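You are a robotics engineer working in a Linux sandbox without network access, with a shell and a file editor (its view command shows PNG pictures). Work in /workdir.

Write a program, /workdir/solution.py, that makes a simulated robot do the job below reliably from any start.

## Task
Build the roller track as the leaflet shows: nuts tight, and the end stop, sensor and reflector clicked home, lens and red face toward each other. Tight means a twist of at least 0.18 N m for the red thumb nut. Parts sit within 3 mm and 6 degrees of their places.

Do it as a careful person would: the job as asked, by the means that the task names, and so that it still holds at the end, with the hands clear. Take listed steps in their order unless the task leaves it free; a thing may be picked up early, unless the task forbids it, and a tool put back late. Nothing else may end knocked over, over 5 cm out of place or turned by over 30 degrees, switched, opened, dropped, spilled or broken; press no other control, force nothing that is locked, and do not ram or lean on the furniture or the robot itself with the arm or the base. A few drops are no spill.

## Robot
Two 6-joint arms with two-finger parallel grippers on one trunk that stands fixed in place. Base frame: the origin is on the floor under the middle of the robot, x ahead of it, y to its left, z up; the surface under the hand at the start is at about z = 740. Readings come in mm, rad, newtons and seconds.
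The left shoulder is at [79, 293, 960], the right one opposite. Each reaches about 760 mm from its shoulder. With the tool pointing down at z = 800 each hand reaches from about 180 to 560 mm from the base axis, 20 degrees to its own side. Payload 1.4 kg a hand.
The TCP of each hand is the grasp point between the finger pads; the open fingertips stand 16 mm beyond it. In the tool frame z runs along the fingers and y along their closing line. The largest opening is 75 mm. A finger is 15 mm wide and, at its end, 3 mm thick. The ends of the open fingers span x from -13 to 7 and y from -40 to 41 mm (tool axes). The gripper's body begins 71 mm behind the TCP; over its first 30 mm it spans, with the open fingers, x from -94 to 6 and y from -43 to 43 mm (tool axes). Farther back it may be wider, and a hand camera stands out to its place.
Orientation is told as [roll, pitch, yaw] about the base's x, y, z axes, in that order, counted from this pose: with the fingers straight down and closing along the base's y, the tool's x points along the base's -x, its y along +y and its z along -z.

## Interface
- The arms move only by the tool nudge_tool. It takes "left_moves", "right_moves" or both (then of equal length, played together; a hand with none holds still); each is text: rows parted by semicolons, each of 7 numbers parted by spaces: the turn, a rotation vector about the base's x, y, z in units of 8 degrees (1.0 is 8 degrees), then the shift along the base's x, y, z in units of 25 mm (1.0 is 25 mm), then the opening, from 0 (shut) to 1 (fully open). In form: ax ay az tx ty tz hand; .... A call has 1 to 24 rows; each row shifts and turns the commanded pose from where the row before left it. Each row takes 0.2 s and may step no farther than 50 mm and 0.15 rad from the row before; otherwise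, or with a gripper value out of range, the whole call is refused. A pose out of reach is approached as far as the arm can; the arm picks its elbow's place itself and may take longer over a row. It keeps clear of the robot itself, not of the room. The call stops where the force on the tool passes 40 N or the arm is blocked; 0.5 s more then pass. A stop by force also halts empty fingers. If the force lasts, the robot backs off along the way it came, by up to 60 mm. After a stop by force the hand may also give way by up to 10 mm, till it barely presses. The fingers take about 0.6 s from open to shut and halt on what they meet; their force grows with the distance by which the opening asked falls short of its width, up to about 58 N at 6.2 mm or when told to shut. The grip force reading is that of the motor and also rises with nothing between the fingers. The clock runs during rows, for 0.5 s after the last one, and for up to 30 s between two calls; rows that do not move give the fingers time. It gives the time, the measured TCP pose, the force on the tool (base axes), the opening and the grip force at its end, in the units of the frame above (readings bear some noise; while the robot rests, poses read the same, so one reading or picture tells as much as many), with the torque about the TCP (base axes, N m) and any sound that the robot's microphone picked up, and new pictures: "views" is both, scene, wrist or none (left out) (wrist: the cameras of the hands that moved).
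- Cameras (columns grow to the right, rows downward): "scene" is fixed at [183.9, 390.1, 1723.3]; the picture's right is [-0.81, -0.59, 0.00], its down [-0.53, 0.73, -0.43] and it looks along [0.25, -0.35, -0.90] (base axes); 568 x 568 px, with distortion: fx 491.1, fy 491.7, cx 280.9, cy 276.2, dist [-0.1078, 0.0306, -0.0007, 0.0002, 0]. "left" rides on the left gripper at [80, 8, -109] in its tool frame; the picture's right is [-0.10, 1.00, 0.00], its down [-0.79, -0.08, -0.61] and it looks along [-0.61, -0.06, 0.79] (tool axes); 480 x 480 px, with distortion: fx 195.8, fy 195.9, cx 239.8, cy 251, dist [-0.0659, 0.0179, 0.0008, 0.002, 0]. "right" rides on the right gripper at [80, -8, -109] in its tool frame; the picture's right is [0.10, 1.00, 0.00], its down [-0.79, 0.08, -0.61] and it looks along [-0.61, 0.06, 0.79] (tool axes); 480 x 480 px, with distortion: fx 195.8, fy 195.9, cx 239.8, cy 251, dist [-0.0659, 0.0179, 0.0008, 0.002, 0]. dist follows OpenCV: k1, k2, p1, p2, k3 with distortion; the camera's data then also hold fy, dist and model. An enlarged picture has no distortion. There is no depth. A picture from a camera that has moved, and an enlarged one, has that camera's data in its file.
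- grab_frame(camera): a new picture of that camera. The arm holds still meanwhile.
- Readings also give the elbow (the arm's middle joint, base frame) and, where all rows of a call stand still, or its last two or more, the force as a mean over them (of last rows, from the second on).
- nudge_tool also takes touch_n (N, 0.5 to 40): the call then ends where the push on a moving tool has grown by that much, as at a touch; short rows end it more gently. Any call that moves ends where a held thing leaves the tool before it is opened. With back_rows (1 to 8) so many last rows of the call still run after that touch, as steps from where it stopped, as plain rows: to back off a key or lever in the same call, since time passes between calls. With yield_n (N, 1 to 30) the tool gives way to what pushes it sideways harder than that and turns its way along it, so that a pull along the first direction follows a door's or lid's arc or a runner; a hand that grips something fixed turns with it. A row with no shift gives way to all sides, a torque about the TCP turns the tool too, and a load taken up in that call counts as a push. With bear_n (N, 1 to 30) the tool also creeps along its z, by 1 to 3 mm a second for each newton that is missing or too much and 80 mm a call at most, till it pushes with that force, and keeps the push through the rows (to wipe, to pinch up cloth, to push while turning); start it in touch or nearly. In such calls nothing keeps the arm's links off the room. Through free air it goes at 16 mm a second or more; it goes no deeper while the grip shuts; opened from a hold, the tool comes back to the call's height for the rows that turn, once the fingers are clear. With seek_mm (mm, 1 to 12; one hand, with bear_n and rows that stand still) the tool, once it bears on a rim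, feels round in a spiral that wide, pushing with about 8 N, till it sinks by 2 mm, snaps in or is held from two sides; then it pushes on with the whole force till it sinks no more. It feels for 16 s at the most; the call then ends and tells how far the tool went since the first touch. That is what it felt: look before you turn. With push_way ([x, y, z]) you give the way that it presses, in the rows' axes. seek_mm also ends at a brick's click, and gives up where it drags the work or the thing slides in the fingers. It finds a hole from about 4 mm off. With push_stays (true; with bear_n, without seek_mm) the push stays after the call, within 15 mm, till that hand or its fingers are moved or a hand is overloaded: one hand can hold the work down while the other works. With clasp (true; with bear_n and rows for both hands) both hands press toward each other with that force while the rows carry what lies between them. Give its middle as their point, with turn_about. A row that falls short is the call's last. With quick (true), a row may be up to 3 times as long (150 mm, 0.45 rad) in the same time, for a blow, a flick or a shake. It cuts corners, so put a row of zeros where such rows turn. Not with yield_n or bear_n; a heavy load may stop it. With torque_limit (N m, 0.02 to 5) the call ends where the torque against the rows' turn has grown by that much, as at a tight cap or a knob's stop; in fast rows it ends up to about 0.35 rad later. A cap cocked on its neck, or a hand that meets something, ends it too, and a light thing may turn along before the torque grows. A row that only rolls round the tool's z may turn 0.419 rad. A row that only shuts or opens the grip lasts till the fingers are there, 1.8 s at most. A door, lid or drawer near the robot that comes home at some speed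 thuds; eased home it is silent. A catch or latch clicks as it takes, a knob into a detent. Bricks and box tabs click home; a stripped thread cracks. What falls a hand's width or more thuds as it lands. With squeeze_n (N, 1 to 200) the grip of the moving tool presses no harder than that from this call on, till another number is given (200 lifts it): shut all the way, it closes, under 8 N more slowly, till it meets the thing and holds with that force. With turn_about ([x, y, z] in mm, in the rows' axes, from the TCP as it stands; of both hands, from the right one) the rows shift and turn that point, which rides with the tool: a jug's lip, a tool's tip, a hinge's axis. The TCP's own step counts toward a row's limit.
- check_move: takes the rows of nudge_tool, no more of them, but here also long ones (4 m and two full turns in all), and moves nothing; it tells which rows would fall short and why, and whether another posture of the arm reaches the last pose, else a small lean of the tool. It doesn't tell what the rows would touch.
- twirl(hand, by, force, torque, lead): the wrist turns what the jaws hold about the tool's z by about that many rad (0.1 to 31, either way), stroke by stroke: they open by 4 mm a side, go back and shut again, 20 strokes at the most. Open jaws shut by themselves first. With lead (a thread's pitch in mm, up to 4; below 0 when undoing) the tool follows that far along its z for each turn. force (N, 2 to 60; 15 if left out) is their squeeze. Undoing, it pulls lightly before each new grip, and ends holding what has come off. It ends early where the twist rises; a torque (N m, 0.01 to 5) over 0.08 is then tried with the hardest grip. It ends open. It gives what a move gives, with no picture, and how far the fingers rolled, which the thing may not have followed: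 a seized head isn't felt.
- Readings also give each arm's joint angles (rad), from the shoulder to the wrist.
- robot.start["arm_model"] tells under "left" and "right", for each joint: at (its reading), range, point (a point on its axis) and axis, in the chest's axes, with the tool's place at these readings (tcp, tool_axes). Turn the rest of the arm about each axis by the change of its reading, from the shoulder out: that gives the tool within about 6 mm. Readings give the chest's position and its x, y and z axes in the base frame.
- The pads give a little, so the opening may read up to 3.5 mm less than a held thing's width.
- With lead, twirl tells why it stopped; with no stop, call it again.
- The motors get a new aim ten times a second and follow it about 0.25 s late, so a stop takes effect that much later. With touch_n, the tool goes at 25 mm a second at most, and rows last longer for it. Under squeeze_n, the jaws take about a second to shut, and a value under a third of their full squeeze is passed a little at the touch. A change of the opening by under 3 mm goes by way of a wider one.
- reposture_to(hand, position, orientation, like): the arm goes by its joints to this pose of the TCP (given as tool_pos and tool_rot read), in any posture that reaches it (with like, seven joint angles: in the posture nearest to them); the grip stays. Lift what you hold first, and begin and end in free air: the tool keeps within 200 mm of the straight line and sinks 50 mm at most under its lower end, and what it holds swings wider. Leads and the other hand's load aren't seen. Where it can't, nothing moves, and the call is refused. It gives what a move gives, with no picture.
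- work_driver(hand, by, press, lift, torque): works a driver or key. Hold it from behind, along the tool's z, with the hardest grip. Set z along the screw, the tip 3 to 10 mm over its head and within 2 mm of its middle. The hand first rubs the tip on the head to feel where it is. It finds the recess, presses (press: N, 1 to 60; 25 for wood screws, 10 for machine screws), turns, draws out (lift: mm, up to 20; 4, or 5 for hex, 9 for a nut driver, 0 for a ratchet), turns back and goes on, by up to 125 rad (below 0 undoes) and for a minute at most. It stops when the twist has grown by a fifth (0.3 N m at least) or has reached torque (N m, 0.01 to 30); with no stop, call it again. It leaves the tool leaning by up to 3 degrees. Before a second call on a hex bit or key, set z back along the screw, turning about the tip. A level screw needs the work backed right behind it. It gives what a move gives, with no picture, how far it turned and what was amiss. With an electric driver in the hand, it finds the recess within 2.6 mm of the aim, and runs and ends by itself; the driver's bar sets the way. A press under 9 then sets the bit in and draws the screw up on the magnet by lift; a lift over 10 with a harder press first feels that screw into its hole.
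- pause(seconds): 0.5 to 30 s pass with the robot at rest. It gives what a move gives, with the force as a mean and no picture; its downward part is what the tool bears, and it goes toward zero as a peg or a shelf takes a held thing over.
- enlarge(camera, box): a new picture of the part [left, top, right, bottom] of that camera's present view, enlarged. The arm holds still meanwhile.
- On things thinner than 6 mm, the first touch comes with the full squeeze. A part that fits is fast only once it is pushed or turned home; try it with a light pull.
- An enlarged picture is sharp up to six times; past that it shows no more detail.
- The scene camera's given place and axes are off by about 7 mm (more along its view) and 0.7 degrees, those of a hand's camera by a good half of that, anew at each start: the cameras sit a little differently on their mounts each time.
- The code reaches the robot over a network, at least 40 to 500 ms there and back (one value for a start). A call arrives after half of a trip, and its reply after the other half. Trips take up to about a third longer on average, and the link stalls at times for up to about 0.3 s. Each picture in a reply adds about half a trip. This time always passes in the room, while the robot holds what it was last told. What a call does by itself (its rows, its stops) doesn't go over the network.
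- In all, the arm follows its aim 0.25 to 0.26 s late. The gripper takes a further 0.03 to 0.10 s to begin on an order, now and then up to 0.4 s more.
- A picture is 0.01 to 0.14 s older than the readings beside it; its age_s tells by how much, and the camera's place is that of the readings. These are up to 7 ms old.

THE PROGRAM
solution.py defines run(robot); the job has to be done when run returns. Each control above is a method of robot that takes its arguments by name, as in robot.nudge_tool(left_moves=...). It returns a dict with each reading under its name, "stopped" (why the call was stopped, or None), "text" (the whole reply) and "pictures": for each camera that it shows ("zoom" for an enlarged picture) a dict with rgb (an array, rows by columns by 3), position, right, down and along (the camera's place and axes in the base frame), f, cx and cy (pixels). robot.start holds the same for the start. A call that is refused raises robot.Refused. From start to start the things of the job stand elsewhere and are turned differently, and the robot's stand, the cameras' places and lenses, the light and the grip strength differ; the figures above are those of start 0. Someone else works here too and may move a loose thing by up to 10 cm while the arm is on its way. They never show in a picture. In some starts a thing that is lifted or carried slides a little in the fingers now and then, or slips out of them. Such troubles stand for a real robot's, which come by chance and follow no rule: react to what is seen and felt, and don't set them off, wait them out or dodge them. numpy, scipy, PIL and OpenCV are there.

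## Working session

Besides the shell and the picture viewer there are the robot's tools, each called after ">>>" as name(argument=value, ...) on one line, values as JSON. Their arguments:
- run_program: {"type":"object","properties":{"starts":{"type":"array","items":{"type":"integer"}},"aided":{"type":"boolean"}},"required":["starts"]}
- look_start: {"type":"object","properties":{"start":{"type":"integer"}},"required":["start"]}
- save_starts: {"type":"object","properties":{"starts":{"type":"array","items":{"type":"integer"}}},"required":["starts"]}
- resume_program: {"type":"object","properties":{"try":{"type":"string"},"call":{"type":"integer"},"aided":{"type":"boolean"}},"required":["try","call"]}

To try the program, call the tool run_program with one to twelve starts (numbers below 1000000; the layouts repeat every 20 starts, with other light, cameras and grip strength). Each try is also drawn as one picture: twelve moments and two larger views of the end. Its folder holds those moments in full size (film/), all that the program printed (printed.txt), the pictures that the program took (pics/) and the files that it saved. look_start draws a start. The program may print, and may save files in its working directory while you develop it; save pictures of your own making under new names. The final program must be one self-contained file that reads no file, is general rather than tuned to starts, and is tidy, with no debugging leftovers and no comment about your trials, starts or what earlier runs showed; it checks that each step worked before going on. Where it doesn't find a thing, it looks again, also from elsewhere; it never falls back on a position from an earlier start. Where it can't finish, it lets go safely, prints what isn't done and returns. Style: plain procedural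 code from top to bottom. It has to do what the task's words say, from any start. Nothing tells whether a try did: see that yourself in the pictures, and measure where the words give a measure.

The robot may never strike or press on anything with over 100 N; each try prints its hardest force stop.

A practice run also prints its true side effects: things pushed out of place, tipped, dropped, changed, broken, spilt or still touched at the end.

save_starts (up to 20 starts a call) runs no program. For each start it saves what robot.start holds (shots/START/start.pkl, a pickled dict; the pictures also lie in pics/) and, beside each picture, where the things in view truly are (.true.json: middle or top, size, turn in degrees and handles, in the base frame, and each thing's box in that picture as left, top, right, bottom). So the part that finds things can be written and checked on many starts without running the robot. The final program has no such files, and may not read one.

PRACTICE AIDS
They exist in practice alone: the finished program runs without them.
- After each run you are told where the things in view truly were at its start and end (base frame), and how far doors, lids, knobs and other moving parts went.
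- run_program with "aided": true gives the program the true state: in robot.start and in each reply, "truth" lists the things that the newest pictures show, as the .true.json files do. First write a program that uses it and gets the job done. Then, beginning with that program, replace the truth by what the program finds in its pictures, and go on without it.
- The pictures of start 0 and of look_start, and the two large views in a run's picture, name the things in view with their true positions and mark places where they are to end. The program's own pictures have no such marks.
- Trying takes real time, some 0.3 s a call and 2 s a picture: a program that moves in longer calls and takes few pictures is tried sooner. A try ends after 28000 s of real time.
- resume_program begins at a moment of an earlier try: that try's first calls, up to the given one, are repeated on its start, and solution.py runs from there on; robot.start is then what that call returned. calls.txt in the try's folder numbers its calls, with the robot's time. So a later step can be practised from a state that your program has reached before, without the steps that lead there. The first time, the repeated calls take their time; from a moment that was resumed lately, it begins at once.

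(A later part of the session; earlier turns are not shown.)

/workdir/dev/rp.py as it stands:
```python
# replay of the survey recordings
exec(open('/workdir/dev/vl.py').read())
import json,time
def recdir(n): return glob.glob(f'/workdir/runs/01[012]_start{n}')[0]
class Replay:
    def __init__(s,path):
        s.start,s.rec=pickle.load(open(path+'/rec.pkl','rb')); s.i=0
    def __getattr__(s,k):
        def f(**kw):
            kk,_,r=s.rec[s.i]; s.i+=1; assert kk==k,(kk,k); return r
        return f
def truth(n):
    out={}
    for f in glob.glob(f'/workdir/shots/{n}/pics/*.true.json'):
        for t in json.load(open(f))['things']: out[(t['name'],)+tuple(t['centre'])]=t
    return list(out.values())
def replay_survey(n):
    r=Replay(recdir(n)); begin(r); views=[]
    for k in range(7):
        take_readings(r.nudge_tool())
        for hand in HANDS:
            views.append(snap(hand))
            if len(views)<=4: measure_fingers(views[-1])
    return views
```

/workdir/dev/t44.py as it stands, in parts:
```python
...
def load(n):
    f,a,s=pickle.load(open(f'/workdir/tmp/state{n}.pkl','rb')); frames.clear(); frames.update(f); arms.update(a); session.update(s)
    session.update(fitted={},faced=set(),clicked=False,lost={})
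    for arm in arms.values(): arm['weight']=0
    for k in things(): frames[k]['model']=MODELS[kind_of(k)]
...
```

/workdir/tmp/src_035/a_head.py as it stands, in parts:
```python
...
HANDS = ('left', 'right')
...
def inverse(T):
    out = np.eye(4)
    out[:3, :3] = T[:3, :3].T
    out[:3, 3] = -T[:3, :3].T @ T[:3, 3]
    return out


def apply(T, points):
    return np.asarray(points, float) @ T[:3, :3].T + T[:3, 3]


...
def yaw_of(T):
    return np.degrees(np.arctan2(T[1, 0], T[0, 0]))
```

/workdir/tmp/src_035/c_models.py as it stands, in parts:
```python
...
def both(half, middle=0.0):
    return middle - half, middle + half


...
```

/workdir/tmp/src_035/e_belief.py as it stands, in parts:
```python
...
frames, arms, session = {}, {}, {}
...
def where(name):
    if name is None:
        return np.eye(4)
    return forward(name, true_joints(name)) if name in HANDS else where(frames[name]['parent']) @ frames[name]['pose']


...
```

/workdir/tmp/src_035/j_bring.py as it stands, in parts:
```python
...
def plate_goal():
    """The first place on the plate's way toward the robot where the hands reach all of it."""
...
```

```bash
cd /workdir; cat src/i_handle.py src/j_bring.py
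```

```text
# ---------------------------------------------------------------- taking up and setting down

WEIGHTS = {'rail': 1.6, 'steel': 2.0, 'orange': 0.5, 'strip': 0.6, 'nut': 0.1, 'sensor': 0.2, 'reflector': 0.2, 'stop': 0.3}


def look(hand, *names):
    """Measures things with a hand's camera.  Tells whether the last one is as expected (None if out of sight)."""
    view = snap(hand)
    return [measure(view, name) for name in names][-1]


def landmarks():
    return ['plate'] + [name for name in session['fitted'] if kind_of(name) in ('rail', 'strip')]


def check_place(hand, name):
    """Makes sure that a thing, or at least the stand that it is in, is where it was."""
    stand, view, here = frames[name]['parent'], snap(hand), where(hand)
    stands = stand != 'table' and measure(view, stand)
    if not measure(view, name, slacks=() if stands else (4, 10)) and not stands:
        if find_again(name if stand == 'table' else stand):
            raise Trouble(f'the {name} had moved')
        travel(hand, here)


def make_out(name):
    """Finds which way the sensor's lens or the reflector's red face looks, if that is not known yet."""
    if name not in ('sensor', 'reflector') or name in session['faced'] or has_fallen(name):
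        return
    hand, poses = viewpoints(apply(where(name), (0, 0, 66)), 3)
    turns, scores, loosely = np.arange(0, 360, 30), np.zeros(12), (2, 2, 1, 0.01, 0.01, 0.15)
    for pose in poses:
        travel(hand, pose)
        check_place(hand, name)
        view, start, parent = zoom(hand, name), frames[name]['pose'], frames[name]['parent']
        for k, turn in enumerate(turns):
            put(name, parent, start @ rot_z(turn), loosely)
            fit = try_fit(view, name)
            scores[k] += likeness(view, frames[name]['model'], fit['pose'], YELLOW if name == 'sensor' else RED) + 0.2 * fit['share']
        note('facing', name, scores)
        put(name, parent, start @ rot_z(turns[scores.argmax()]), loosely)
        measure(view, name)
        scores = np.roll(scores, -scores.argmax())
        if scores[0] > 0.12 + max(0.5, *scores[3:10]):
            break
    session['faced'].add(name)


def fingertips(T):
    return apply(T, [(x, 0, 16) for x in (-5.3, 5.7)])


def carry(hand, name):
    """From now on the hand holds this thing, or none."""
    arms[hand].update(holds=name, weight=WEIGHTS[kind_of(name)] if name else 0.0, loaded=True)


def take_up(hand, name, grip):
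    """Takes a thing up and measures how it sits in the fingers."""
    def goal(height):
        return out_of(where(name) @ grip['taken'], height)

    over = apply(where(name), frames[name]['model']['points'])[:, 2].max() + 5 - fingertips(goal(0))[:, 2].min()
    leeway = (grip['opening'] - grip['width']) / 2
    note('take', hand, name, {k: v for k, v in grip.items() if k not in ('taken', 'held')}, where(name)[:3, 3], strain(hand, goal(0)))
    travel(hand, raised(hand, goal(over), 35), grip['opening'])
    check_place(hand, name)
    slide(hand, goal(over))
    check_place(hand, name)
    settle(hand, goal(over), [(0, 0, 12)], max(0.9, leeway / 3))
    slide(hand, goal(0), 8)
    settle(hand, goal(0), [(0, 0, 12)], 1.5, upright=1, tries=3)
    note('miss', name, gap(inverse(goal(0)) @ where(hand), np.eye(4)))
    set_fingers({hand: 0}, squeeze_n=200)
    note('width', name, arms[hand]['width'])
    if abs(arms[hand]['width'] - grip['width'] + 0.7) > (2.4 if grip['final'] else 4.2):
        set_fingers({hand: grip['opening']})
        slide(hand, raised(hand, goal(over), 20))
        frames[name]['model'] = None
        find_again(name)
        raise Trouble(f'the fingers missed the {name}')
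    in_stand = frames[name]['parent'] != 'table'
    arms[hand].update(grip=grip, origin=(frames[name]['parent'], frames[name]['pose']))
    tie(name, hand)
    frames[name]['pose'] = inverse(grip['held']) @ grip['taken'] @ frames[name]['pose']
    confine(name, inverse(grip['held']), (1, 0, 1, 0, 1, 0))
    doubt(name, (0.4, 0.3, 0.4, 0.012, 0.015, 0.008))
    carry(hand, name)
    if in_stand:
        slide(hand, shift(0, 0, 14) @ where(hand), 5)
    slide(hand, raised(hand, where(hand), 25), 8)
    look_at_held(hand)


def look_at_held(hand, *others):
    """Measures other things and then the held thing, which may have slid."""
    name, view = arms[hand]['holds'], snap(hand)
    for thing in others:
        measure(view, thing)
    doubt(name, 0.15 * SLIDING)
    measure(view, name, slacks=() if kind_of(name) == 'steel' else (4, 10))    # reflections would mislead a wide search
    note('held', name, relative(name, hand))


def post_lookout(hand, pose, points):
    """Brings the other hand to where it can watch points of the held thing as that comes to this pose."""
    lookout, tool, model = other(hand), tool_for(hand, pose), frames[arms[hand]['holds']]['model']
    taken = np.vstack([skeleton(hand, joints_for(hand, T)) for T in (tool, where(hand), raised(hand, tool, 60))]
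                      + [apply(pose, model['points'][::40])])
    for goal in lookouts(hand, tool, arm_bodies(hand, joints_for(hand, tool)) + [(model, shift(0, 0, 4) @ pose)], apply(pose, points)):
        way = np.linspace(true_joints(lookout), joints_for(lookout, goal), 5)[1:]
        if min(distance_matrix(skeleton(lookout, q), taken).min() for q in way) > 145:
            note('lookout', lookout, goal[:3, 3], apply(goal, (80, 0, -109)) - apply(pose, points).mean(0))
            follow({lookout: route(lookout, goal)})
            look(lookout, *landmarks())
            return


def look_across(hand, name):
    """Measures a thing on the plate, enlarged, with the other hand's camera."""
    view = zoom(other(hand), name)
    return view and [measure(view, thing) for thing in landmarks() + [name]][-1]


def inspect(hand):
    """Measures the held thing against the plate with both hands' cameras."""
    look_at_held(hand, *landmarks())
    look_across(hand, arms[hand]['holds'])


def tool_for(hand, pose, height=0):
    """The tool's pose that has the held thing so high over this pose."""
    return shift(0, 0, height) @ pose @ inverse(relative(arms[hand]['holds'], hand))


def let_go(hand, parent):
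    name = arms[hand]['holds']
    carry(hand, None)
    relax([hand])
    tie(name, parent)
    set_fingers({hand: arms[hand]['grip']['loose']})
    doubt(name, (1, 1, 1, 0.01, 0.01, 0.01))
    clear = out_of(where(hand), 20)
    follow({hand: line(hand, where(hand), clear) + line(hand, clear, raised(hand, clear, 25))}, 10)


def set_down(hand, pose):
    name = arms[hand]['holds']
    note('park', name, pose[:3, 3], yaw_of(pose), pose[2, :3])
    place = inverse(where('plate')) @ pose
    travel(hand, raised(hand, tool_for(hand, pose), 30))
    look_at_held(hand, *landmarks())
    if aloft(name, pose):
        line_up(hand, place, [(0, 0, 0)], 5, 1.8)
        pose = where('plate') @ place
    else:
        slide(hand, tool_for(hand, pose, 5))
    for depth in (0, 6, 12):
        slide(hand, tool_for(hand, pose, -depth), 4, force=-2 * UP)
        note('landed', name, gap(where(name), pose))
        if where(name)[2, 3] > pose[2, 3] - depth - 4:
            break
    let_go(hand, 'table')
    lay(name, inverse(where('table')) @ pose)
    if has_fallen(name):
        frames[name]['model'] = None
    if has_fallen(name) or not look(hand, name):
        find_again(name)


def park(hand):
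    """Sets down what a hand holds, wherever there is room."""
    plan = parking(arms[hand]['holds'], [(0, hand, arms[hand]['grip'])])
    if not plan:
        raise Trouble(f"there is no room for the {arms[hand]['holds']}")
    set_down(hand, plan[2])


def empty_hands():
    for hand in HANDS:
        if arms[hand]['holds']:
            park(hand)


def misses(name, place, points):
    """How far points of a thing are from where they belong, in the plate's axes."""
    return apply(relative(name, 'plate'), points) - apply(place, points)


def line_up(hand, place, points, height, tolerance):
    """Holds the thing so high over its place on the plate that the points are over theirs."""
    name = arms[hand]['holds']
    for _ in range(4):
        goal = tool_for(hand, where('plate') @ place, height)
        if np.linalg.norm(gap(goal, where(hand))[:3]) > 6:
            slide(hand, goal)
        settle(hand, goal, apply(relative(name, hand), points), tolerance, tries=3)
        inspect(hand)
        miss = misses(name, place, points) - height * UP
        note('line', name, height, miss)
        if np.linalg.norm(miss * (1, 1, 0.3), axis=1).max() < 1.3 * tolerance:
            return


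def drag(hand, name, tool, way, length):
    """Draws a thing a stroke nearer, with the shut fingertips or a held strip behind it, or the fingertips on top of it."""
    touch, stick = inverse(where(name)) @ tool, arms[hand]['holds']
    note('drag', hand, name, where(name)[:3, 3], way, length, np.degrees(np.arccos(-tool[2, 2])), strain(hand, tool))

    def goal(height):
        return shift(0, 0, height) @ where(name) @ touch

    travel(hand, raised(hand, goal(0), 45), 0)
    check_place(hand, name)
    slide(hand, goal(16))
    check_place(hand, name)
    settle(hand, goal(16), [(0, 0, 16)] + ([apply(inverse(tool), where(name)[:3, 3])] if stick else []), 1.8)
    force = -UP * (0.2 if stick else 5 if fingertips(tool)[:, 2].min() > TABLE + 25 else 0.5 + 2 * (tool[2, 2] > -0.75))
    slide(hand, goal(0), 5, force)
    note('touch', name, gap(where(hand), goal(0)), arms[hand]['force'])
    slide(hand, shift(*length * way) @ goal(0), 7, force - 0.4 * force[2] * way)
    moved = (where(hand) - goal(0))[:3, 3] @ way - 5
    relax([hand])
    slide(hand, raised(hand, where(hand), 40))
    lay(name, shift(*moved * way) @ frames[name]['pose'])
    doubt(name, (5, 5, 0, 0, 0, 0.05))
    if not look(hand, name):
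        find_again(name)
    note('dragged', name, moved, where(name)[:3, 3], yaw_of(where(name)))


# ---------------------------------------------------------------- bringing things within reach

STUDS = [(x, y) for x in both(STUD_X) for y in (STUD_Y, -STUD_Y)]
STUD_REACH, PLATE_FARTHEST = 510.0, 445.0
EASY = 1.6


def in_the_way(name, goal):
    """The things that a thing would meet on its way over the table to the pose goal."""
    before = room(frames[name]['model'], where(name), [name])
    return [thing for thing, distance in room(swept(name, goal), np.eye(4), [name]).items()
            if distance < min(14, before.get(thing, 1e3) - 1)]


def draw_nearer(name, endings, keep_out):
    """One step toward drawing a far strip or rail in: a stroke, or clearing its way.  Tells whether there was any."""
    @lru_cache
    def far_enough(*way):
        return next((k for k in (20, 40, 60) if direct_plan(name, endings, shift(*(k - 8) * np.array(way)) @ where(name), EASY)), 80)

    for clearing, (hand, tool, way) in product((False, True), drag_plans(name)):
        enough = far_enough(*way)
        for length in [k for k in range(enough, 19, -20) if strain(hand, shift(*k * way) @ tool) < np.inf]:
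            obstacles = in_the_way(name, shift(*length * way) @ where(name))
            obstacles += [thing for k in (0, length / 2, length + 5) for thing in hindering(shift(*k * way) @ tool, name)]
            if not obstacles and (clearing or length >= min(enough, 40)):
                drag(hand, name, tool, way, length)
                return True
            if clearing and movable(obstacles):
                move_on(obstacles[0], (), [swept(name, shift(*200 * way) @ where(name)), *keep_out])
                return True
    return False


def move_on(name, endings, keep_out=()):
    """Brings a thing a step nearer to where one of the endings can take it up, and out of the spaces keep_out."""
    make_out(name)
    kind, fallen = kind_of(name), has_fallen(name)
    grips = GRIPS[kind] + ODD_GRIPS[kind] * fallen
    beginnings = holds(name, [where(name)], grips, 'taken', 20, 2 + 2 * fallen)
    far = not beginnings or (beginnings[0][0] > EASY + 0.5 and kind == 'strip' and not fallen)
    if far and kind in ('strip', 'rail') and len(keep_out) < 4 and draw_nearer(name, endings or any_grip(final_grips(name)), keep_out):
        return
    plan = beginnings and parking(name, beginnings, endings, keep_out)
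    if plan:
        hand, grip, spot = plan
        take_up(hand, name, grip)
        set_down(hand, spot)
        return
    in_front = blocking(name, grips) if len(keep_out) < 4 else []
    if not in_front:
        raise Trouble(f'there is no way to fetch the {name}')
    move_on(in_front[0], (), [swept(name, shift(-150, 0, 0) @ where(name), 40), *keep_out])


def fetch(name, endings):
    """Takes a thing up with one of the endings; returns the hand."""
    for _, hand, grip in endings:
        if arms[hand]['holds'] == name and np.allclose(grip['held'], arms[hand]['grip']['held']):
            return hand
    empty_hands()
    for _ in range(12):
        make_out(name)
        plan = direct_plan(name, endings, where(name), EASY)
        if not plan and kind_of(name) == 'strip' and not has_fallen(name) and draw_nearer(name, endings, ()):
            continue
        plan = plan or direct_plan(name, endings, where(name))
        if plan:
            take_up(plan[0], name, plan[1])
            return plan[0]
        move_on(name, endings)
    raise Trouble(f'the {name} does not come within reach')


def rake(name, stick, plans):
    """Draws a nut that no hand reaches a stroke nearer with a loose strip."""
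    hand = fetch(stick, [plan[:3] for plan in plans if not plan[5]])
    for _, side, grip, pose, stroke, met in rake_plans(name, stick):
        if side == hand and not met and np.allclose(grip['held'], arms[hand]['grip']['held']):
            drag(hand, name, tool_for(hand, pose), unit(stroke), np.linalg.norm(stroke))
            return


def gather_nuts():
    """Brings all nuts within reach, while the strips are still loose."""
    for _ in range(14):
        stick = min(things('strip'), key=lambda strip: reach_to(where(strip)[:3, 3]) * (frames[strip]['parent'] not in HANDS))
        options = [(nut, plans) for nut in things('nut') if too_far(nut) for plans in [rake_plans(nut, stick)] if plans]
        if not options:
            break
        nut, plans = min(options, key=lambda option: option[1][0][0])
        if plans[0][5]:
            empty_hands()
            move_on(plans[0][5][0], (), [swept(nut, shift(-150, 0, 0) @ where(nut), 130)])
        else:
            rake(nut, stick, plans)
    empty_hands()


def plate_goal():
    """The first place on the plate's way toward the robot where the hands reach all of it."""
    for pull in range(0, 260, 5):
        goal = shift(-pull, 0, 0) @ where('plate')
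        if goal[0, 3] < PLATE_FARTHEST and max(reach_to(apply(goal, (*stud, 0))) for stud in STUDS) < STUD_REACH:
            break
    return goal


def stud_grip(hand, poses):
    """The tool's pose in the plate's frame that best holds a near stud with the plate at these poses."""
    options = [make_grip((-SIDE[hand] * STUD_X, -STUD_Y, 48), 90, pitch, 6, 6) for pitch in range(0, 50, 5)]
    return options[np.minimum(hold_costs(hand, poses, options, 'taken'), 9).sum(0).argmin()]['taken']


def draw_plate(goal):
    """Draws the plate over the table by its two near studs."""
    start = where('plate')
    way = unit((goal - start)[:3, 3] * (1, 1, 0))
    grips = {hand: stud_grip(hand, [start]) for hand in HANDS}
    for height in (70, 35, 0):
        follow({hand: route(hand, shift(0, 0, height) @ where('plate') @ grips[hand]) for hand in HANDS}, 36 if height > 50 else 12, 26)
        if not all([look(hand, 'plate') for hand in HANDS]):
            find_again('plate')
            raise Trouble('the plate had moved')
    set_fingers({hand: 0 for hand in HANDS}, squeeze_n=200)
    forces = {hand: 8.0 for hand in HANDS}
    for _ in range(12):
        now = where('plate')
        left = gap(goal, now) * (1, 1, 0, 0, 0, 1)
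        note('plate', left, forces)
        if left[:3] @ way < 8:
            break
        aim = nudged(now, left * min(1, 40 / np.linalg.norm(left[:2])))
        held = {hand: relative(hand, 'plate') for hand in HANDS}
        goals = {hand: aim @ stud_grip(hand, [now, aim, shift(*70 * way) @ aim]) for hand in HANDS}
        follow({hand: line(hand, where(hand), goals[hand]) for hand in HANDS}, 6,
               pushes={hand: push_for(hand, forces[hand] * way) for hand in HANDS})
        forces = {hand: np.clip(forces[hand] + 0.12 * (goals[hand] - where(hand))[:3, 3] @ way, 3, 22) for hand in HANDS}
        moved = np.mean([apply(where(hand), (0, 0, 6)) - apply(now @ held[hand], (0, 0, 6)) for hand in HANDS], axis=0)
        lay('plate', shift(*moved[:2]) @ frames['plate']['pose'])
        for hand in HANDS:
            look(hand, 'plate')
    relax(HANDS)
    set_fingers({hand: 26 for hand in HANDS})
    relax(HANDS)
    follow({hand: line(hand, where(hand), raised(hand, where(hand), 70)) for hand in HANDS}, 12)
    lay('plate', frames['plate']['pose'])
    doubt('plate', (0, 0, 0.4, 0, 0.004, 0))
    for hand in HANDS:
        look(hand, 'plate')


def bring_plate():
    goal = plate_goal()
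    for _ in range(12):
        obstacles = [name for name in in_the_way('plate', goal) if name in LOOSE]
        if not obstacles:
            break
        move_on(obstacles[0], (), [swept('plate', goal)])
    if np.linalg.norm(gap(goal, where('plate'))[:2]) > 12:
        draw_plate(goal)
    if np.linalg.norm(gap(plate_goal(), where('plate'))[:2]) > 15:
        raise Trouble('the plate is still too far away')
```

```bash
cd /workdir; cat src/k_steps.py src/l_run.py src/z_dev.py
```

```text
# ---------------------------------------------------------------- the leaflet's steps

HOLES, PINS, FOOT = [(x, 0, 0) for x in both(STUD_X)], [(x, 0, 0) for x in both(STUD_Y)], [(0, 0, 0)]
RAIL_TOP = PLATE_TOP + RAIL_HEIGHT
STRIP_TOP = RAIL_TOP + STRIP_HEIGHT
POST_DEPTH = SOCKET_TOP - PLATE_TOP

# For each kind: the points of it that have to meet their places, the height at which they go in, and how well to aim.
ENTRIES = {'rail': (HOLES, STUD_TOP - PLATE_TOP, 1.2), 'strip': (HOLES, STUD_TOP - RAIL_TOP, 1.2),
           'steel': (PINS, 15.5, 1.3), 'orange': (PINS, 15.5, 1.3), 'nut': (FOOT, STUD_TOP - STRIP_TOP, 1.0),
           'stop': ([(x, 0, 0) for x in both(25)], POST_DEPTH, 1.0), 'sensor': (FOOT, POST_DEPTH, 1.0), 'reflector': (FOOT, POST_DEPTH, 1.0)}

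NUT_GRIP = make_grip((0, 0, 9.5), 0, 15, 10, 25.4)['held']
NUT_SQUEEZE, NUT_OPENING = 52, 42
FREE_RUN, LONGEST_RUN = 5.3 * 360, 10 * 360
TIGHT = 0.36    # N m as read: the asked twist and the most that the joints' friction adds


def height_of(name, place):
    """How high the highest of a thing's meeting points is above its place."""
    return misses(name, place, ENTRIES[kind_of(name)][0])[:, 2].max()


def rub(hand, tool, radius):
    """Rubs the held thing lightly on a rim, in a spiral round the tool pose, so that it sinks in where it fits."""
    spiral = [rot_z(180 * r)[:3, 0] * r for r in np.arange(1, radius, 1 / 6)]
    follow({hand: [joints_for(hand, shift(*step) @ tool) for step in spiral]}, 2.5, pushes={hand: np.zeros(6)})


def enter(hand, place):
    """Lowers the held thing until it has gone into its place."""
    name = arms[hand]['holds']
    points, entry, tolerance = ENTRIES[kind_of(name)]
    for _ in range(4):
        line_up(hand, place, points, entry + 4, tolerance)
        for radius in (0, 4, 6):
            if radius:
                rub(hand, tool_for(hand, where('plate') @ place, entry - 4), radius)
                note('rubbed', name, misses(name, place, points), radius)
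            slide(hand, tool_for(hand, where('plate') @ place, entry - 6), 3, force=-2 * UP)
            inspect(hand)
            note('pressed', name, misses(name, place, points), radius)
            if height_of(name, place) < entry - 3.5:
                break
        if height_of(name, place) < entry - 3.5 and np.abs(misses(name, place, points)[:, :2]).max() < 4:
            return
        slide(hand, shift(0, 0, entry + 6 - misses(name, place, points)[:, 2].min()) @ where(hand), 6)
    raise Trouble(f'the {name} does not go in')


def push_home(hand, place):
    """Lowers the held thing step by step; where it catches, it is rubbed loose rather than forced."""
    name, caught = arms[hand]['holds'], 0
    while caught < 5:
        before = height_of(name, place)
        slide(hand, tool_for(hand, where('plate') @ place, max(0, before - 15)), 5, force=-(3 + caught) * UP)
        inspect(hand)
        height = height_of(name, place)
        note('home', name, caught, misses(name, place, ENTRIES[kind_of(name)][0]))
        if height < 3 + caught:
            return
        if height > before - 5:
            caught += 1
            rub(hand, tool_for(hand, where('plate') @ place, height - 4), 3 + caught)
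    raise Trouble(f'the {name} does not go home')


def click_home(hand, place):
    """Presses the held thing in until it clicks, or until it is down and holds against a light pull."""
    name = arms[hand]['holds']
    for force in (6, 10, 15, 20, 26):
        slide(hand, tool_for(hand, where('plate') @ place), 4, force=-force * UP, point=where(name)[:3, 3])
        inspect(hand)
        note('home', name, force, misses(name, place, ENTRIES[kind_of(name)][0]), arms[hand]['force'], session['clicked'])
        if not session['clicked'] and force >= 15 and height_of(name, place) < 2:
            slide(hand, where(hand), 4, force=3 * UP, point=where(name)[:3, 3])
            inspect(hand)
            session['clicked'] = height_of(name, place) < 2
        if session['clicked']:
            return
    raise Trouble(f'the {name} does not click')


def turning_range(hand, name):
    """The longest run of headings, clockwise, through which a hand can turn a nut."""
    inward = toward_shoulder(hand, where(name))
    headings = np.degrees(np.arctan2(-inward[1], -inward[0])) + np.arange(125, -126, -2.5)
    easy = strain(hand, shift(*where(name)[:3, 3]) @ np.array([rot_z(heading) for heading in headings]) @ NUT_GRIP) < 2.9
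    runs = np.split(headings, np.nonzero(np.diff(easy))[0] + 1)[int(not easy[0])::2]
    return max(runs, key=len, default=headings[:0])


def tighten(name, place):
    """Turns a nut down stroke by stroke until the twist stays high; the grip slips before the thread could strip."""
    def seat(heading):
        return shift(*(where('plate') @ place)[:3, 3] + max(0, height_of(name, place)) * UP) @ rot_z(heading) @ NUT_GRIP

    def turn(start, end, pushes=None):
        headings = np.linspace(start, end, int(abs(end - start) / 8) + 2)[1:]
        follow({hand: [joints_for(hand, seat(heading)) for heading in headings]}, pushes=pushes, rate=0.36)

    hand = max(HANDS, key=lambda hand: (len(turning_range(hand, name)), -reach_of(hand, where(name)[:3, 3])))
    headings = turning_range(hand, name)
    if len(headings) < 20:
        raise Trouble(f'the {name} is out of reach')
    first, last, firm = headings[0], headings[-1], 0
    note('tighten', name, hand, first, last)
    travel(hand, raised(hand, seat(first), 22), NUT_OPENING)
    while firm < 2:
        doubt(name, (0, 0, 0.5, 0, 0, 0))
        if look(hand, *landmarks(), name) is False or session['turned'][name] > LONGEST_RUN:
            raise Trouble(f'the {name} does not run down the stud')
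        if np.linalg.norm(gap(seat(first), where(hand))[:3]) > 8:
            slide(hand, seat(first), 8)
        settle(hand, seat(first), [(0, 0, 10)], 2.2, upright=1, tries=2)
        set_fingers({hand: 0}, squeeze_n=NUT_SQUEEZE)
        if abs(arms[hand]['width'] - 24.5) > 2.5:
            raise Trouble(f'the fingers missed the {name}')
        heading = first
        while heading > last + 5 and firm < 2 and np.linalg.norm(gap(seat(heading), where(hand))[:2]) < 5:
            step = min(heading - last, 12 if firm else max(28, FREE_RUN - session['turned'][name]))
            turn(heading, heading - step, {hand: push_for(hand, -UP * (session['turned'][name] < 360))})
            heading -= step
            session['turned'][name] += step
            firm = firm + 1 if arms[hand]['twist'] > TIGHT else 0
            note('turned', name, session['turned'][name], arms[hand]['twist'], height_of(name, place), arms[hand]['width'], gap(where(hand), seat(heading)))
        if firm:
            relax([hand])
        set_fingers({hand: NUT_OPENING})
        if firm < 2:
            turn(heading, first)
    slide(hand, raised(hand, where(hand), 40), 10)
    doubt(name, (0, 0, 1, 0, 0, 0))
    look(hand, *landmarks(), name)
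    note('TIGHT', name, misses(name, place, FOOT))
    if height_of(name, place) > 2.5:
        raise Trouble(f'the {name} sticks before it is down')


def confirm(hand, name, place):
    """Looks with both hands, if need be from higher up, whether a thing has stayed in its place."""
    for height in (0, 30):
        if height:
            slide(hand, raised(hand, where(hand), height))
        put(name, 'plate', place, (1, 1.5, 0.7, 0.005, 0.005, 0.005))
        seen = look_across(hand, name) or look(hand, *landmarks(), name)
        note('FITTED', name, seen, misses(name, place, ENTRIES[kind_of(name)][0]))
        if seen and np.abs(misses(name, place, ENTRIES[kind_of(name)][0])).max() < 3.5:
            return
    if seen is False:
        find_again(name)
    if seen is not None and np.abs(misses(name, place, ENTRIES[kind_of(name)][0])).max() > 3.5:
        raise Trouble(f'the {name} has not stayed in its place')


def next_part(kind, place):
    """The loose part of a kind that is in a hand or on the plate, or else nearest at hand and to its place."""
    def effort(name):
        point = where(name)[:3, 3]
        hindrance = -2000 if frames[name]['parent'] in HANDS else -1000 if on_plate(name) else 1000 * has_fallen(name)
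        return hindrance + reach_to(point) + 0.5 * np.linalg.norm(point - (where('plate') @ place)[:3, 3])

    return min((name for name in things(kind) if name not in session['fitted']), key=effort)


def fit_part(kind, places):
    """Fetches a part and fits it in one of its places, which are all as good as each other; returns the part and the place."""
    name = next_part(kind, places[0])
    points, entry, _ = ENTRIES[kind]
    endings = holds(name, [where('plate') @ place for place in places], final_grips(name), 'held', entry + 10, 30)
    if not endings:
        raise Trouble(f'the place of the {name} is out of reach')
    hand = fetch(name, endings)
    place = min(places, key=lambda place: strain(hand, tool_for(hand, where('plate') @ place)))
    travel(hand, raised(hand, tool_for(hand, where('plate') @ place, entry), 22))
    doubt('plate', (0.2, 0.2, 0, 0, 0, 0.001))
    check_place(hand, 'plate')
    look_at_held(hand, *landmarks()[1:])
    post_lookout(hand, shift(0, 0, entry) @ where('plate') @ place, points)
    checkpoint(name + ' held')
    session['clicked'] = False
    enter(hand, place)
    if kind != 'nut':
        (click_home if kind in ('stop', 'sensor', 'reflector') else push_home)(hand, place)
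    let_go(hand, 'plate')
    confirm(hand, name, shift(0, 0, 6 * (kind == 'nut')) @ place)
    return name, place


def leaflet():
    """The parts in the leaflet's order: each one's kind and its places in the plate's frame."""
    def places(x, y, z, turns):
        return [shift(x, y, z) @ rot_z(turn) for turn in turns]

    steps = [('rail', places(0, y, PLATE_TOP, (0, 180))) for y in (STUD_Y, -STUD_Y)]
    steps += [('steel', places(NOTCHES[k], 0, 39.5, both(90))) for k in (5, 3, 2, 1, 0)]
    steps += [('orange', places(NOTCHES[k], 0, 39.5, both(90))) for k in (6, 4)]
    steps += [('strip', places(0, y, RAIL_TOP, (0, 180))) for y in (STUD_Y, -STUD_Y)]
    steps += [('nut', places(x, y, STRIP_TOP, range(0, 360, 15))) for x, y in STUDS]
    return steps + [('stop', places(SLOT_X, 0, PLATE_TOP, both(90))), ('sensor', places(SOCKET_X, -SOCKET_Y, PLATE_TOP, [90])),
                    ('reflector', places(SOCKET_X, SOCKET_Y, PLATE_TOP, [-90]))]


def recover():
    """After a trouble: brings the hands into free air and finds what is lost."""
    for hand in HANDS:
        name = arms[hand]['holds']
        if has_slipped_out(hand):
            carry(hand, None)
            session['lost'][name] = where(name)
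            put(name, *arms[hand]['origin'], LYING if arms[hand]['origin'][0] == 'table' else TUMBLED)
    for hand in HANDS:
        if where(hand)[2, 3] < TABLE + TRAVEL_HEIGHT:
            relax([hand])
            if not arms[hand]['holds'] and arms[hand]['opening'] < arms[hand]['width'] - 3:
                set_fingers({hand: arms[hand]['width'] + 12})
            slide(hand, raised(hand, where(hand), 30), 8)
    for name in list(session['lost']):
        find_again(name)
    for hand in HANDS:
        if arms[hand]['holds']:
            doubt(arms[hand]['holds'], 2 * SLIDING)


def persist(step, *arguments):
    """Does a step, and does it again after a trouble; after several, with a fresh grip on its part."""
    for attempt in range(8):
        try:
            if attempt:
                recover()
            if attempt % 3 == 0 or step is not fit_part:
                empty_hands()
            return step(*arguments)
        except (Trouble, ValueError) as trouble:    # the latter from a fit that has nothing to go on
            note('TROUBLE', trouble, traceback.format_exc() * isinstance(trouble, ValueError))
            reason = trouble
    raise Trouble(reason)


def do_step(kind, places):
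    if kind == 'strip' and not any(kind_of(name) == 'strip' for name in session['fitted']):
        persist(gather_nuts)
    name, place = persist(fit_part, kind, places)
    if kind == 'nut':
        session['turned'][name] = 0
        checkpoint(name + ' on')
        persist(tighten, name, place)
    session['fitted'][name] = place
    put(name, 'plate', place, SEATED)
    checkpoint(name + ' fitted')


def clear_hands():
    """Sets down whatever the hands still hold, and takes them out of the way."""
    session['lost'].clear()
    recover()
    empty_hands()
    for hand in HANDS:
        stand_aside(hand)


def run(robot):
    begin(robot)
    steps = leaflet()
    try:
        persist(find_everything)
        checkpoint('surveyed')
        persist(bring_plate)
        checkpoint('plate')
        while steps:
            do_step(*steps[0])
            steps.pop(0)
    except Trouble as trouble:
        print(f'Given up, as {trouble}.  Not done:', ', '.join(kind for kind, _ in steps))
    try:
        persist(clear_hands)
    except Trouble as trouble:
        print(f'The hands are not clear, as {trouble}.')


import pickle, time, traceback, os
np.set_printoptions(precision=2, suppress=True, linewidth=200)
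DEV = {'calls': 0, 'log': [], 'time': 0, 'pics': 0, 'last': None, 'out': None, 'rec': [], 'moved': 0, 'fits': [], 'usual': set()}
def say(*a):
    line = f"{DEV['calls']:4d} {DEV['time']:6.1f} " + ' '.join(str(x) for x in a)
    if DEV['out']: DEV['out'].write(line + '\n'); DEV['out'].flush()
def dev_overlay(view, name, fit):
    if DEV['last'] is None or DEV['last'][0] is not view:
        dev_flush()
        DEV['last'] = [view, cv2.resize(view['rgb'].astype(np.uint8)[..., ::-1], (720, 720), interpolation=cv2.INTER_CUBIC), DEV['pics']]
        DEV['pics'] += 1
    im, k = DEV['last'][1], 720 / view['size'][0]
    if name in frames and frames[name]['model']:
        pts = edge_samples(view, frames[name]['model'], fit['pose'], surroundings(view, name), 6)[0]
        for x, y in np.round((project(view, apply(fit['pose'], pts)) + .5) * k - .5).astype(int):
            if 0 <= x < 720 and 0 <= y < 720: im[y:y + 2, x:x + 2] = (0, 255, 0) if fit['share'] >= 0.6 and fit['support'] >= 0.3 else (255, 0, 255)
    return DEV['last'][2]
def dev_flush():
    if DEV['last'] is not None:
        os.makedirs('ov', exist_ok=True); cv2.imwrite(f"ov/{DEV['last'][2]:04d}.jpg", DEV['last'][1], [cv2.IMWRITE_JPEG_QUALITY, 85])
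def note(kind, *a):
    if not DEV['out'] or kind == 'map': return
    if kind == 'TROUBLE': DEV['troubles'] = DEV.get('troubles', 0) + 1
    if kind == 'fit':
        view, name, fit = a
        if 'fitted' in session:
            say('  fit', name, 'ov%d' % dev_overlay(view, name, fit), 'share %.2f sup %.2f n %d surprise %.1f slack %d' % (fit['share'], fit['support'], fit['count'], fit['surprise'], fit['slack']))
    elif kind == 'arrive':
        hand, before, goal, pushes = a; arm = arms[hand]
        DEV['log'].append((DEV['calls'], hand, before, goal, true_joints(hand), arm['aim'].copy(), arm['read'].copy(), arm['way'].copy(), bool(pushes)))
        say('  arrive', hand[0], 'push' if pushes else 'free', 'move', np.round(gap(forward(hand, goal), forward(hand, before))[:3]), 'off', gap(where(hand), forward(hand, goal))[:3], 'dq', np.round(1000 * (true_joints(hand) - goal)).astype(int), 'F', arm['force'])
    elif kind == 'held': say(kind, a[0], a[1][:3, 3], np.round(Rotation.from_matrix(a[1][:3, :3]).as_euler('xyz', degrees=True), 1))
    elif kind == 'candidate': say(kind, a[0], '%.2f' % a[1], a[2][:2, 3], np.array(a[3]))
    else: say(kind, *[np.round(x, 2).tolist() if isinstance(x, np.ndarray) else x for x in a])
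def checkpoint(label):
    if DEV['out']:
        say('CHECKPOINT', label, 'resume at', DEV['moved']); os.makedirs('ck', exist_ok=True)
        slim = {k: {**f, 'model': (f['model'] if k == 'table' else bool(f['model']))} for k, f in frames.items()}
        pickle.dump((slim, arms, {k: v for k, v in session.items() if k != 'robot'}, DEV['moved']), open(f"ck/{DEV['moved']}.pkl", 'wb'))
def dev_load(robot):
    import glob
    q = np.r_[read_joints(robot.start, 'left'), read_joints(robot.start, 'right')]
    def far(path):
        a = pickle.load(open(path, 'rb'))[1]
        return np.abs(np.r_[a['left']['read'], a['right']['read']] - q).max()
    path = min(sorted(glob.glob('/workdir/runs/*/ck/*.pkl'), reverse=True), key=lambda p: round(far(p), 5))
    f, a, s, calls = pickle.load(open(path, 'rb'))
    frames.clear(); frames.update({k: {**v, 'model': v['model'] if k == 'table' else MODELS[kind_of(k)] if v['model'] else None} for k, v in f.items()})
    arms.update(a); session.update({'turned': {}, 'lenses': {}, 'lost': {}, **s}); DEV['calls'] = DEV['moved'] = calls; DEV['path'] = path
    say('LOADED', path, far(path))
class Counted:
    def __init__(s, robot): s.robot, s.start, s.Refused = robot, robot.start, robot.Refused
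    def __getattr__(s, k):
        def f(**kw):
            if DEV['time'] > DEV.get('limit', 3100): raise RuntimeError('TOO LONG')
            r = getattr(s.robot, k)(**kw); DEV['calls'] += 1; DEV['time'] = r.get('time_s', DEV['time'])
            if 'time_s' in r and 'left_tool_pos' in r: DEV['moved'] = DEV['calls']
            DEV['rec'].append((DEV['calls'], k, kw, {a: b for a, b in r.items() if a != 'pictures'}))
            extra = [l for l in r['text'].split('\n') if l.strip() and not l.startswith(('left_', 'right_', 'chest', 'time_s')) and 'joints allow a turn' not in l]
            if k not in ('grab_frame', 'enlarge') and (k != 'nudge_tool' or set(kw) - {'left_moves', 'right_moves', 'quick', 'squeeze_n'} or not set(extra) <= DEV['usual']):
                say('CALL', k, {a: b if 'moves' not in a else b.count(';') + 1 for a, b in kw.items()}, '->', r['stopped'], '|', ' / '.join(extra)[:600], [x for x in r if not x.startswith(('left_', 'right_', 'chest')) and 'joints allow' not in x and x not in ('time_s', 'text', 'stopped', 'pictures')])
            return r
        return f
_fit_model = fit_model
def fit_model(view, model, guess, spread, others):
    fit = _fit_model(view, model, guess, spread, others)
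    if DEV['out'] and DEV['calls'] > 21:
        key = lambda m: next((k for k, v in MODELS.items() if v is m), m)
        DEV['fits'].append((DEV['calls'], view['hand'], session['casts'][view['hand']], key(model), guess, spread.astype(np.float32), [(key(m), T.astype(np.float32)) for m, T in others], {k: v for k, v in fit.items() if k != 'information'}))
    return fit
def dev_run(robot, main, resume=None):
    DEV['out'] = open('log.txt', 'w'); t = time.time()
    robot = Counted(robot)
    try:
        if resume:
            dev_load(robot); session['robot'] = robot
        main(robot)
    except Exception:
        say(traceback.format_exc()); print(traceback.format_exc()[-150:])
    dev_flush(); pickle.dump(DEV['log'], open('arrive.pkl', 'wb')); pickle.dump(DEV['rec'], open('rec.pkl', 'wb')); pickle.dump(DEV['fits'], open('fits.pkl', 'wb')); say('END'); print('real %.0f s sim %.0f cpu %.0f' % (time.time() - t, DEV['time'], time.process_time()), 'troubles', DEV.get('troubles', 0))
```

```bash
cd /workdir; cat dev/t44.py; cat dev/ph.py | head -80; cat dev/t85.py; cat lg.sh; cat dev/s6.py
```

```text
# offline dry run of the whole plan on the surveyed layouts
exec(open('/workdir/dev/rp.py').read())
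def load(n):
    f,a,s=pickle.load(open(f'/workdir/tmp/state{n}.pkl','rb')); frames.clear(); frames.update(f); arms.update(a); session.update(s)
    session.update(fitted={},faced=set(),clicked=False,lost={})
    for arm in arms.values(): arm['weight']=0
    for k in things(): frames[k]['model']=MODELS[kind_of(k)]
def setpose(name,T): frames[name].update(parent='table',pose=inverse(where('table'))@T)
MSG=[]
def desc(hand,grip,T,how='held'):
    G=T@grip[how]; return f"{hand[0]}{grip['pitch']}{'t' if grip['width']==25.8 else ''}/{strain(hand,G):.1f}"
def make_out(name): pass
def teleport(hand,T):
    a=arms[hand]; a['read']=joints_for(hand,T)-a['offsets']; a['play']=np.zeros(6); a['wobble']=np.zeros(6)
def take_up(hand,name,grip):
    MSG.append(f"{name}:"+desc(hand,grip,where(name),'taken')+('' if np.allclose(grip['taken'],grip['held']) else 'LEAN%.0f'%np.degrees(np.linalg.norm(gap(grip['taken'],grip['held'])[3:]))))
    teleport(hand,raised(hand,where(name)@grip['taken'],25)); frames[name].update(parent=hand,pose=inverse(grip['held'])); arms[hand].update(holds=name,grip=grip)
def set_down(hand,pose):
    name=arms[hand]['holds']; arms[hand]['holds']=None
    MSG.append('park(%.0f,%.0f,%.0f%s)%s;'%(*pose[:2,3],pose[2,3]-where('table')[2,3],'' if pose[2,2]>.99 else ' tilt%.0f'%np.degrees(np.arccos(pose[2,2])),desc(hand,arms[hand]['grip'],pose)))
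    if 0.7<pose[2,2]<0.999: pose=shift(*pose[:2,3],where('table')[2,3]+9*(kind_of(name) in ROLLERS))@rot_z(yaw_of(pose))
    elif 0.05<abs(pose[2,2])<0.999:
        tilt=rot_x(90*np.sign(pose[2,1])); pose=shift(*pose[:2,3],where('table')[2,3]-lowest_of(name,tilt))@rot_z(yaw_of(pose))@tilt
    setpose(name,pose)
def drag(hand,name,tool,way,length):
    stick=arms[hand]['holds']
    MSG.append('%s:%s%d@%.0f/%.1f;'%(name,'rake' if stick else 'drag',length,np.degrees(np.arccos(-tool[2,2])),strain(hand,tool))); setpose(name,shift(*(length-6*bool(stick))*way)@where(name))
    teleport(hand,raised(hand,shift(*length*way)@tool,40))
def draw_plate(goal): setpose('plate',goal)
def dry_fit(name,places):
    kind=kind_of(name)
    try:
        endings = holds(name, [where('plate') @ place for place in places], final_grips(name), 'held', ENTRIES[kind][1] + 10, 30)
        hand=fetch(name,endings); grip=arms[hand]['grip']; arms[hand]['holds']=None
        place=min(places,key=lambda p:strain(hand,where('plate')@p@grip['held'])); MSG.append('-> '+desc(hand,grip,where('plate')@place))
        if not holdable(name,where('plate')@place,grip,'held'): MSG.append('!!!COLLIDES')
    except Trouble as e:
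        MSG.append('!!!'+str(e)); place=places[0]
        for a in arms.values(): a['holds']=None
    frames[name].update(parent='plate',pose=place); session['fitted'][name]=place
    return place
if __name__=='__main__':
  for n in map(int,sys.argv[1:]):
    load(n); t=time.time(); MSG.clear()
    try: bring_plate()
    except Trouble as e: MSG.append('!!!'+str(e)); setpose('plate',plate_goal())
    print('L',n,'plate',where('plate')[:2,3].round(),*[m for m in MSG if '!' in m or 'drag' in m],len(MSG)); worst=0
    for kind,places in leaflet():
        MSG.clear()
        if kind=='strip' and not any(kind_of(x)=='strip' for x in session['fitted']):
            try: gather_nuts()
            except Trouble as e: MSG.append('!!!'+str(e))
            if MSG: print('    GATHER',' '.join(MSG), [round(reach_to(where(x)[:3,3])) for x in things('nut')]); MSG.clear()
        name=next_part(kind,places[0]); dry_fit(name,places)
        if kind=='nut' and max(len(turning_range(h,name)) for h in HANDS)<80: MSG.append('!range%d'%(2.5*max(len(turning_range(h,name)) for h in HANDS)))
        m=' '.join(MSG)
        if len(MSG)>5 or '!' in m or re.search(r'/(2.[3-9]|3\.)',m) or len(sys.argv)==2: print('    ',m)
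    print('     %.0f s'%(time.time()-t),flush=True)
# replay of a phase of a recorded run, from a checkpoint
exec(open('/workdir/dev/pl.py').read())
class Feeder:
    def __init__(s,run):
        s.run='/workdir/runs/'+run; s.rec={c:(k,kw,r) for c,k,kw,r in pickle.load(open(s.run+'/rec.pkl','rb'))}; s.map=picmap(s.run); s.call=0
        s.off=min(s.rec)-1 if False else 0
    def grab_frame(s,camera): return {'pictures':{camera:loadpic(s.run,s.map[s.call])}}
    def enlarge(s,camera,box): return {'pictures':{'zoom':loadpic(s.run,s.map[s.call+1])}}
    def events(s,a,b):
        for c in range(a,b+1):
            if c not in s.rec: continue
            k,kw,r=s.rec[c]; s.call=c
            if k=='nudge_tool': take_readings(r)
            yield c,k,kw,r
def load_ck(run,n):
    f,a,s,calls=pickle.load(open(f'/workdir/runs/{run}/ck/{n}.pkl','rb'))
    frames.clear(); frames.update({k:{**v,'model':v['model'] if k=='table' else MODELS[kind_of(k)] if v['model'] else None} for k,v in f.items()})
    arms.update(a); session.update({'turned':{},**s}); session['robot']=Feeder(run); return session['robot']
def eul(T): return np.round(Rotation.from_matrix(T[:3,:3]).as_euler('xyz',degrees=True),2)
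def draw(view,items,k=2,path=None):
    im=cv2.resize(view['rgb'].astype(np.uint8)[...,::-1],None,fx=k,fy=k,interpolation=cv2.INTER_CUBIC)
    for model,T,others,col in items:
        pts=edge_samples(view,model,T,others,3)[0]
        for x,y in np.round((project(view,apply(T,pts))+.5)*k-.5).astype(int):
            if 0<=x<im.shape[1] and 0<=y<im.shape[0]: im[y:y+2,x:x+2]=col
    if path: cv2.imwrite(path,im)
    return im
import sys
N=int(sys.argv[1]); __name__='x'
exec(open('/workdir/dev/t44.py').read()); exec(open('/workdir/dev/top.py').read())
f,a,s=pickle.load(open(f'/workdir/tmp/state{N+100}.pkl','rb')); frames.clear(); frames.update(f); arms.update(a); session.update(s)
for k in things(): frames[k]['model']=MODELS[kind_of(k)]
gather_nuts(); MSG.clear()
for kind,places in leaflet()[9:15]:
    name=next_part(kind,places[0]); T=where(name); keep=dict(frames[name]); dry_fit(name,places); print(MSG)
    if '!!!' in ' '.join(MSG):
        frames[name].update(keep); del session['fitted'][name]; cv2.imwrite('tmp/top.png',top())
        for h in HANDS:
            c=hold_costs(h,[where(name)],GRIPS['nut'],'taken')[0]
            for k in np.argsort(c)[:6]:
                g=GRIPS['nut'][k]
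                if c[k]<np.inf: print(h,c[k],g['pitch'],{a:round(b,1) for a,b in hand_room(where(name)@g['taken'],g['opening'],[name]).items()})
        break
    MSG.clear()
#!/bin/bash
# lg.sh RUN [from] [to]
awk -v a=${2:-0} -v b=${3:-99999} '!($1+0>0) || ($1>=a && $1<=b)' /workdir/runs/$1*/log.txt | grep -v -e 'stops so far' -e '  arrive' -e '  fit' -e candidate -e ' held .* \[' -e '^  *[~^]' | sed "s/np.float64//g; s/, 'final.*}/}/; s/'//g" | cut -c1-${W:-200}
SIG = {0: [-116.0, -306.0, -78.0, 380.0, -34.0, -273.0], 1: [-56.0, -342.0, -135.0, 357.0, -190.0, -183.0], 2: [-108.0, -313.0, -101.0, 352.0, -214.0, -37.0], 3: [-107.0, -310.0, -125.0, 339.0, 189.0, -312.0], 4: [-115.0, -294.0, -54.0, 373.0, -217.0, -260.0], 5: [-110.0, -284.0, -114.0, 370.0, -77.0, -418.0], 6: [-108.0, -292.0, -134.0, 315.0, 268.0, -208.0], 7: [-43.0, -335.0, -77.0, 327.0, -201.0, -34.0], 8: [-131.0, -320.0, -128.0, 361.0, -208.0, -226.0], 9: [-69.0, -299.0, -123.0, 322.0, -156.0, -167.0], 10: [-44.0, -295.0, -83.0, 336.0, -178.0, -311.0], 11: [-129.0, -295.0, -110.0, 341.0, -167.0, -135.0], 12: [-94.0, -311.0, -124.0, 342.0, -203.0, -120.0], 13: [-107.0, -327.0, -76.0, 367.0, -206.0, -284.0], 14: [-95.0, -312.0, -117.0, 333.0, -174.0, -411.0], 15: [-106.0, -312.0, -100.0, 356.0, -158.0, -107.0], 16: [-101.0, -313.0, -116.0, 332.0, 112.0, -403.0], 17: [-50.0, -314.0, -48.0, 353.0, -201.0, -162.0], 18: [-107.0, -296.0, -100.0, 345.0, -6.0, -334.0], 19: [-98.0, -294.0, -101.0, 372.0, -78.0, -329.0]}
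def layout():
    s = np.concatenate([frames[k]['pose'][:2, 3] - frames['plate']['pose'][:2, 3] for k in ('holder', 'cradle', 'sensor')])
    return min(SIG, key=lambda n: np.abs(s - SIG[n]).sum())
# full pipeline with deliberate drops in some layouts
PLAN = {4: [('rail', 'lift', 110), ('steel', 'plate', 0), ('nut', 'lift', 100)],
        8: [('rail', 'plate', 0), ('steel', 'lift', 60), ('strip', 'plate', 0), ('sensor', 'lift', 80)],
        15: [('rail', 'lift', 60), ('orange', 'plate', 0), ('nut', 'plate', 0), ('stop', 'lift', 80)],
        19: [('steel', 'lift', 10), ('strip', 'lift', 100), ('nut', 'lift', 120), ('reflector', 'lift', 80)]}
DROPS = []
def drop(hand, when):
    name = arms[hand]['holds']
    for d in DROPS:
        if d[:2] == (kind_of(name), when) and (kind_of(name) not in ('steel', 'nut', 'strip', 'sensor') or len(session['fitted']) >= 4):
            DROPS.remove(d)
            if d[2]: slide(hand, raised(hand, where(hand), d[2]))
            say('DROP', name, when); checkpoint('drop ' + name)
            set_fingers({hand: 55}); set_fingers({hand: 0})
_take_up, _post_lookout, _find_everything = take_up, post_lookout, find_everything
def take_up(hand, name, grip): _take_up(hand, name, grip); drop(hand, 'lift')
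def post_lookout(hand, pose, points): drop(hand, 'plate'); _post_lookout(hand, pose, points)
def find_everything(): _find_everything(); DROPS[:] = PLAN.get(layout(), []); print('layout', layout())
_run = run
def run(robot): dev_run(robot, _run)
```

```bash
cd /workdir; ls tmp/state*.pkl | wc -l; cat dev/rp.py | head -30; cat > dev/t95.py <<'E'
__name__='x'
exec(open('/workdir/dev/t44.py').read())
for n in range(20):
    load(n); P=where('plate'); c=frames['table']['model']['solids'][0]['corners']
    out=[]
    for r in (510,497):
        STUD_REACH=r; g=plate_goal(); out.append(g[0,3])
    pts=apply(g,[(x,y,0) for x in both(169.6) for y in both(107.5)]+[(64,-94,0)])
    planes=frames['table']['model']['solids'][0]['planes']; sides=planes[np.abs(planes[:,2])<.5]
    over=(apply(inverse(where('table')),pts)@sides[:,:3].T+sides[:,3]).max(-1)
    print(n,P[:2,3].round(),round(yaw_of(P)),'goal',np.round(out),'edge',np.sort(c[:,0])[[0,2]].round(),'over',over.round(),'off4',[round(arms[h]['offsets'][3],3) for h in HANDS])
E
python dev/t95.py
```

```text
22
# replay of the survey recordings
exec(open('/workdir/dev/vl.py').read())
import json,time
def recdir(n): return glob.glob(f'/workdir/runs/01[012]_start{n}')[0]
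class Replay:
        s.start,s.rec=pickle.load(open(path+'/rec.pkl','rb')); s.i=0
    def __getattr__(s,k):
        def f(**kw):
            kk,_,r=s.rec[s.i]; s.i+=1; assert kk==k,(kk,k); return r
        return f
def truth(n):
    out={}
    for f in glob.glob(f'/workdir/shots/{n}/pics/*.true.json'):
        for t in json.load(open(f))['things']: out[(t['name'],)+tuple(t['centre'])]=t
    return list(out.values())
def replay_survey(n):
    r=Replay(recdir(n)); begin(r); views=[]
    for k in range(7):
        take_readings(r.nudge_tool())
        for hand in HANDS:
            views.append(snap(hand))
            if len(views)<=4: measure_fingers(views[-1])
    return views
0 [524. -89.] -91 goal [429. 414.] edge [261. 281.] over [ -37. -252.  -34. -249.  -49.] off4 [np.float64(0.003), np.float64(0.055)]
1 [522.  57.] -92 goal [442. 437.] edge [260. 278.] over [ -62. -277.  -58. -273.  -73.] off4 [np.float64(0.034), np.float64(0.071)]
2 [541. -68.] -89 goal [441. 431.] edge [276. 299.] over [ -36. -251.  -36. -251.  -50.] off4 [np.float64(-0.007), np.float64(-0.06)]
3 [591.  74.] -90 goal [441. 426.] edge [332. 332.] over [  15. -200.   13. -202.    0.] off4 [np.float64(-0.008), np.float64(-0.042)]
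4 [530. -35.] -91 goal [445. 445.] edge [274. 281.] over [ -61. -276.  -58. -273.  -73.] off4 [np.float64(0.009), np.float64(0.034)]
5 [524.  32.] -89 goal [444. 444.] edge [256. 288.] over [ -65. -280.  -64. -279.  -78.] off4 [np.float64(0.081), np.float64(0.012)]
6 [535. -84.] -91 goal [435. 420.] edge [278. 282.] over [ -33. -248.  -31. -246.  -45.] off4 [np.float64(-0.012), np.float64(0.013)]
7 [ 569. -139.] -91 goal [414. 399.] edge [312. 312.] over [  18. -197.   23. -192.    8.] off4 [np.float64(0.056), np.float64(0.065)]
8 [529. -36.] -91 goal [444. 444.] edge [268. 290.] over [ -58. -273.  -57. -272.  -71.] off4 [np.float64(-0.015), np.float64(0.035)]
9 [579.  24.] -90 goal [444. 444.] edge [322. 322.] over [ -13. -228.  -15. -230.  -28.] off4 [np.float64(0.033), np.float64(0.0)]
10 [536.  16.] -91 goal [441. 441.] edge [281. 290.] over [ -49. -264.  -48. -263.  -61.] off4 [np.float64(-0.025), np.float64(0.009)]
11 [586.  20.] -90 goal [441. 441.] edge [335. 335.] over [   2. -213.    1. -214.  -12.] off4 [np.float64(-0.019), np.float64(-0.021)]
12 [528. -28.] -90 goal [443. 443.] edge [269. 279.] over [ -63. -278.  -61. -276.  -75.] off4 [np.float64(0.035), np.float64(0.024)]
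13 [526.  17.] -90 goal [441. 441.] edge [271. 281.] over [ -57. -272.  -58. -273.  -71.] off4 [np.float64(0.022), np.float64(0.037)]
14 [540.  63.] -91 goal [440. 435.] edge [278. 298.] over [ -39. -254.  -41. -256.  -54.] off4 [np.float64(-0.047), np.float64(-0.002)]
15 [540. -75.] -89 goal [440. 425.] edge [278. 292.] over [ -32. -247.  -32. -247.  -45.] off4 [np.float64(-0.011), np.float64(-0.036)]
16 [540.  84.] -88 goal [430. 415.] edge [266. 304.] over [ -23. -238.  -22. -237.  -35.] off4 [np.float64(0.012), np.float64(-0.087)]
17 [531. -86.] -91 goal [431. 416.] edge [273. 287.] over [ -30. -245.  -28. -243.  -42.] off4 [np.float64(-0.039), np.float64(0.022)]
18 [527.  14.] -90 goal [442. 442.] edge [273. 276.] over [ -61. -276.  -59. -274.  -73.] off4 [np.float64(0.027), np.float64(0.034)]
19 [524. -28.] -89 goal [444. 444.] edge [268. 279.] over [ -63. -278.  -64. -279.  -77.] off4 [np.float64(0.057), np.float64(0.02)]
```

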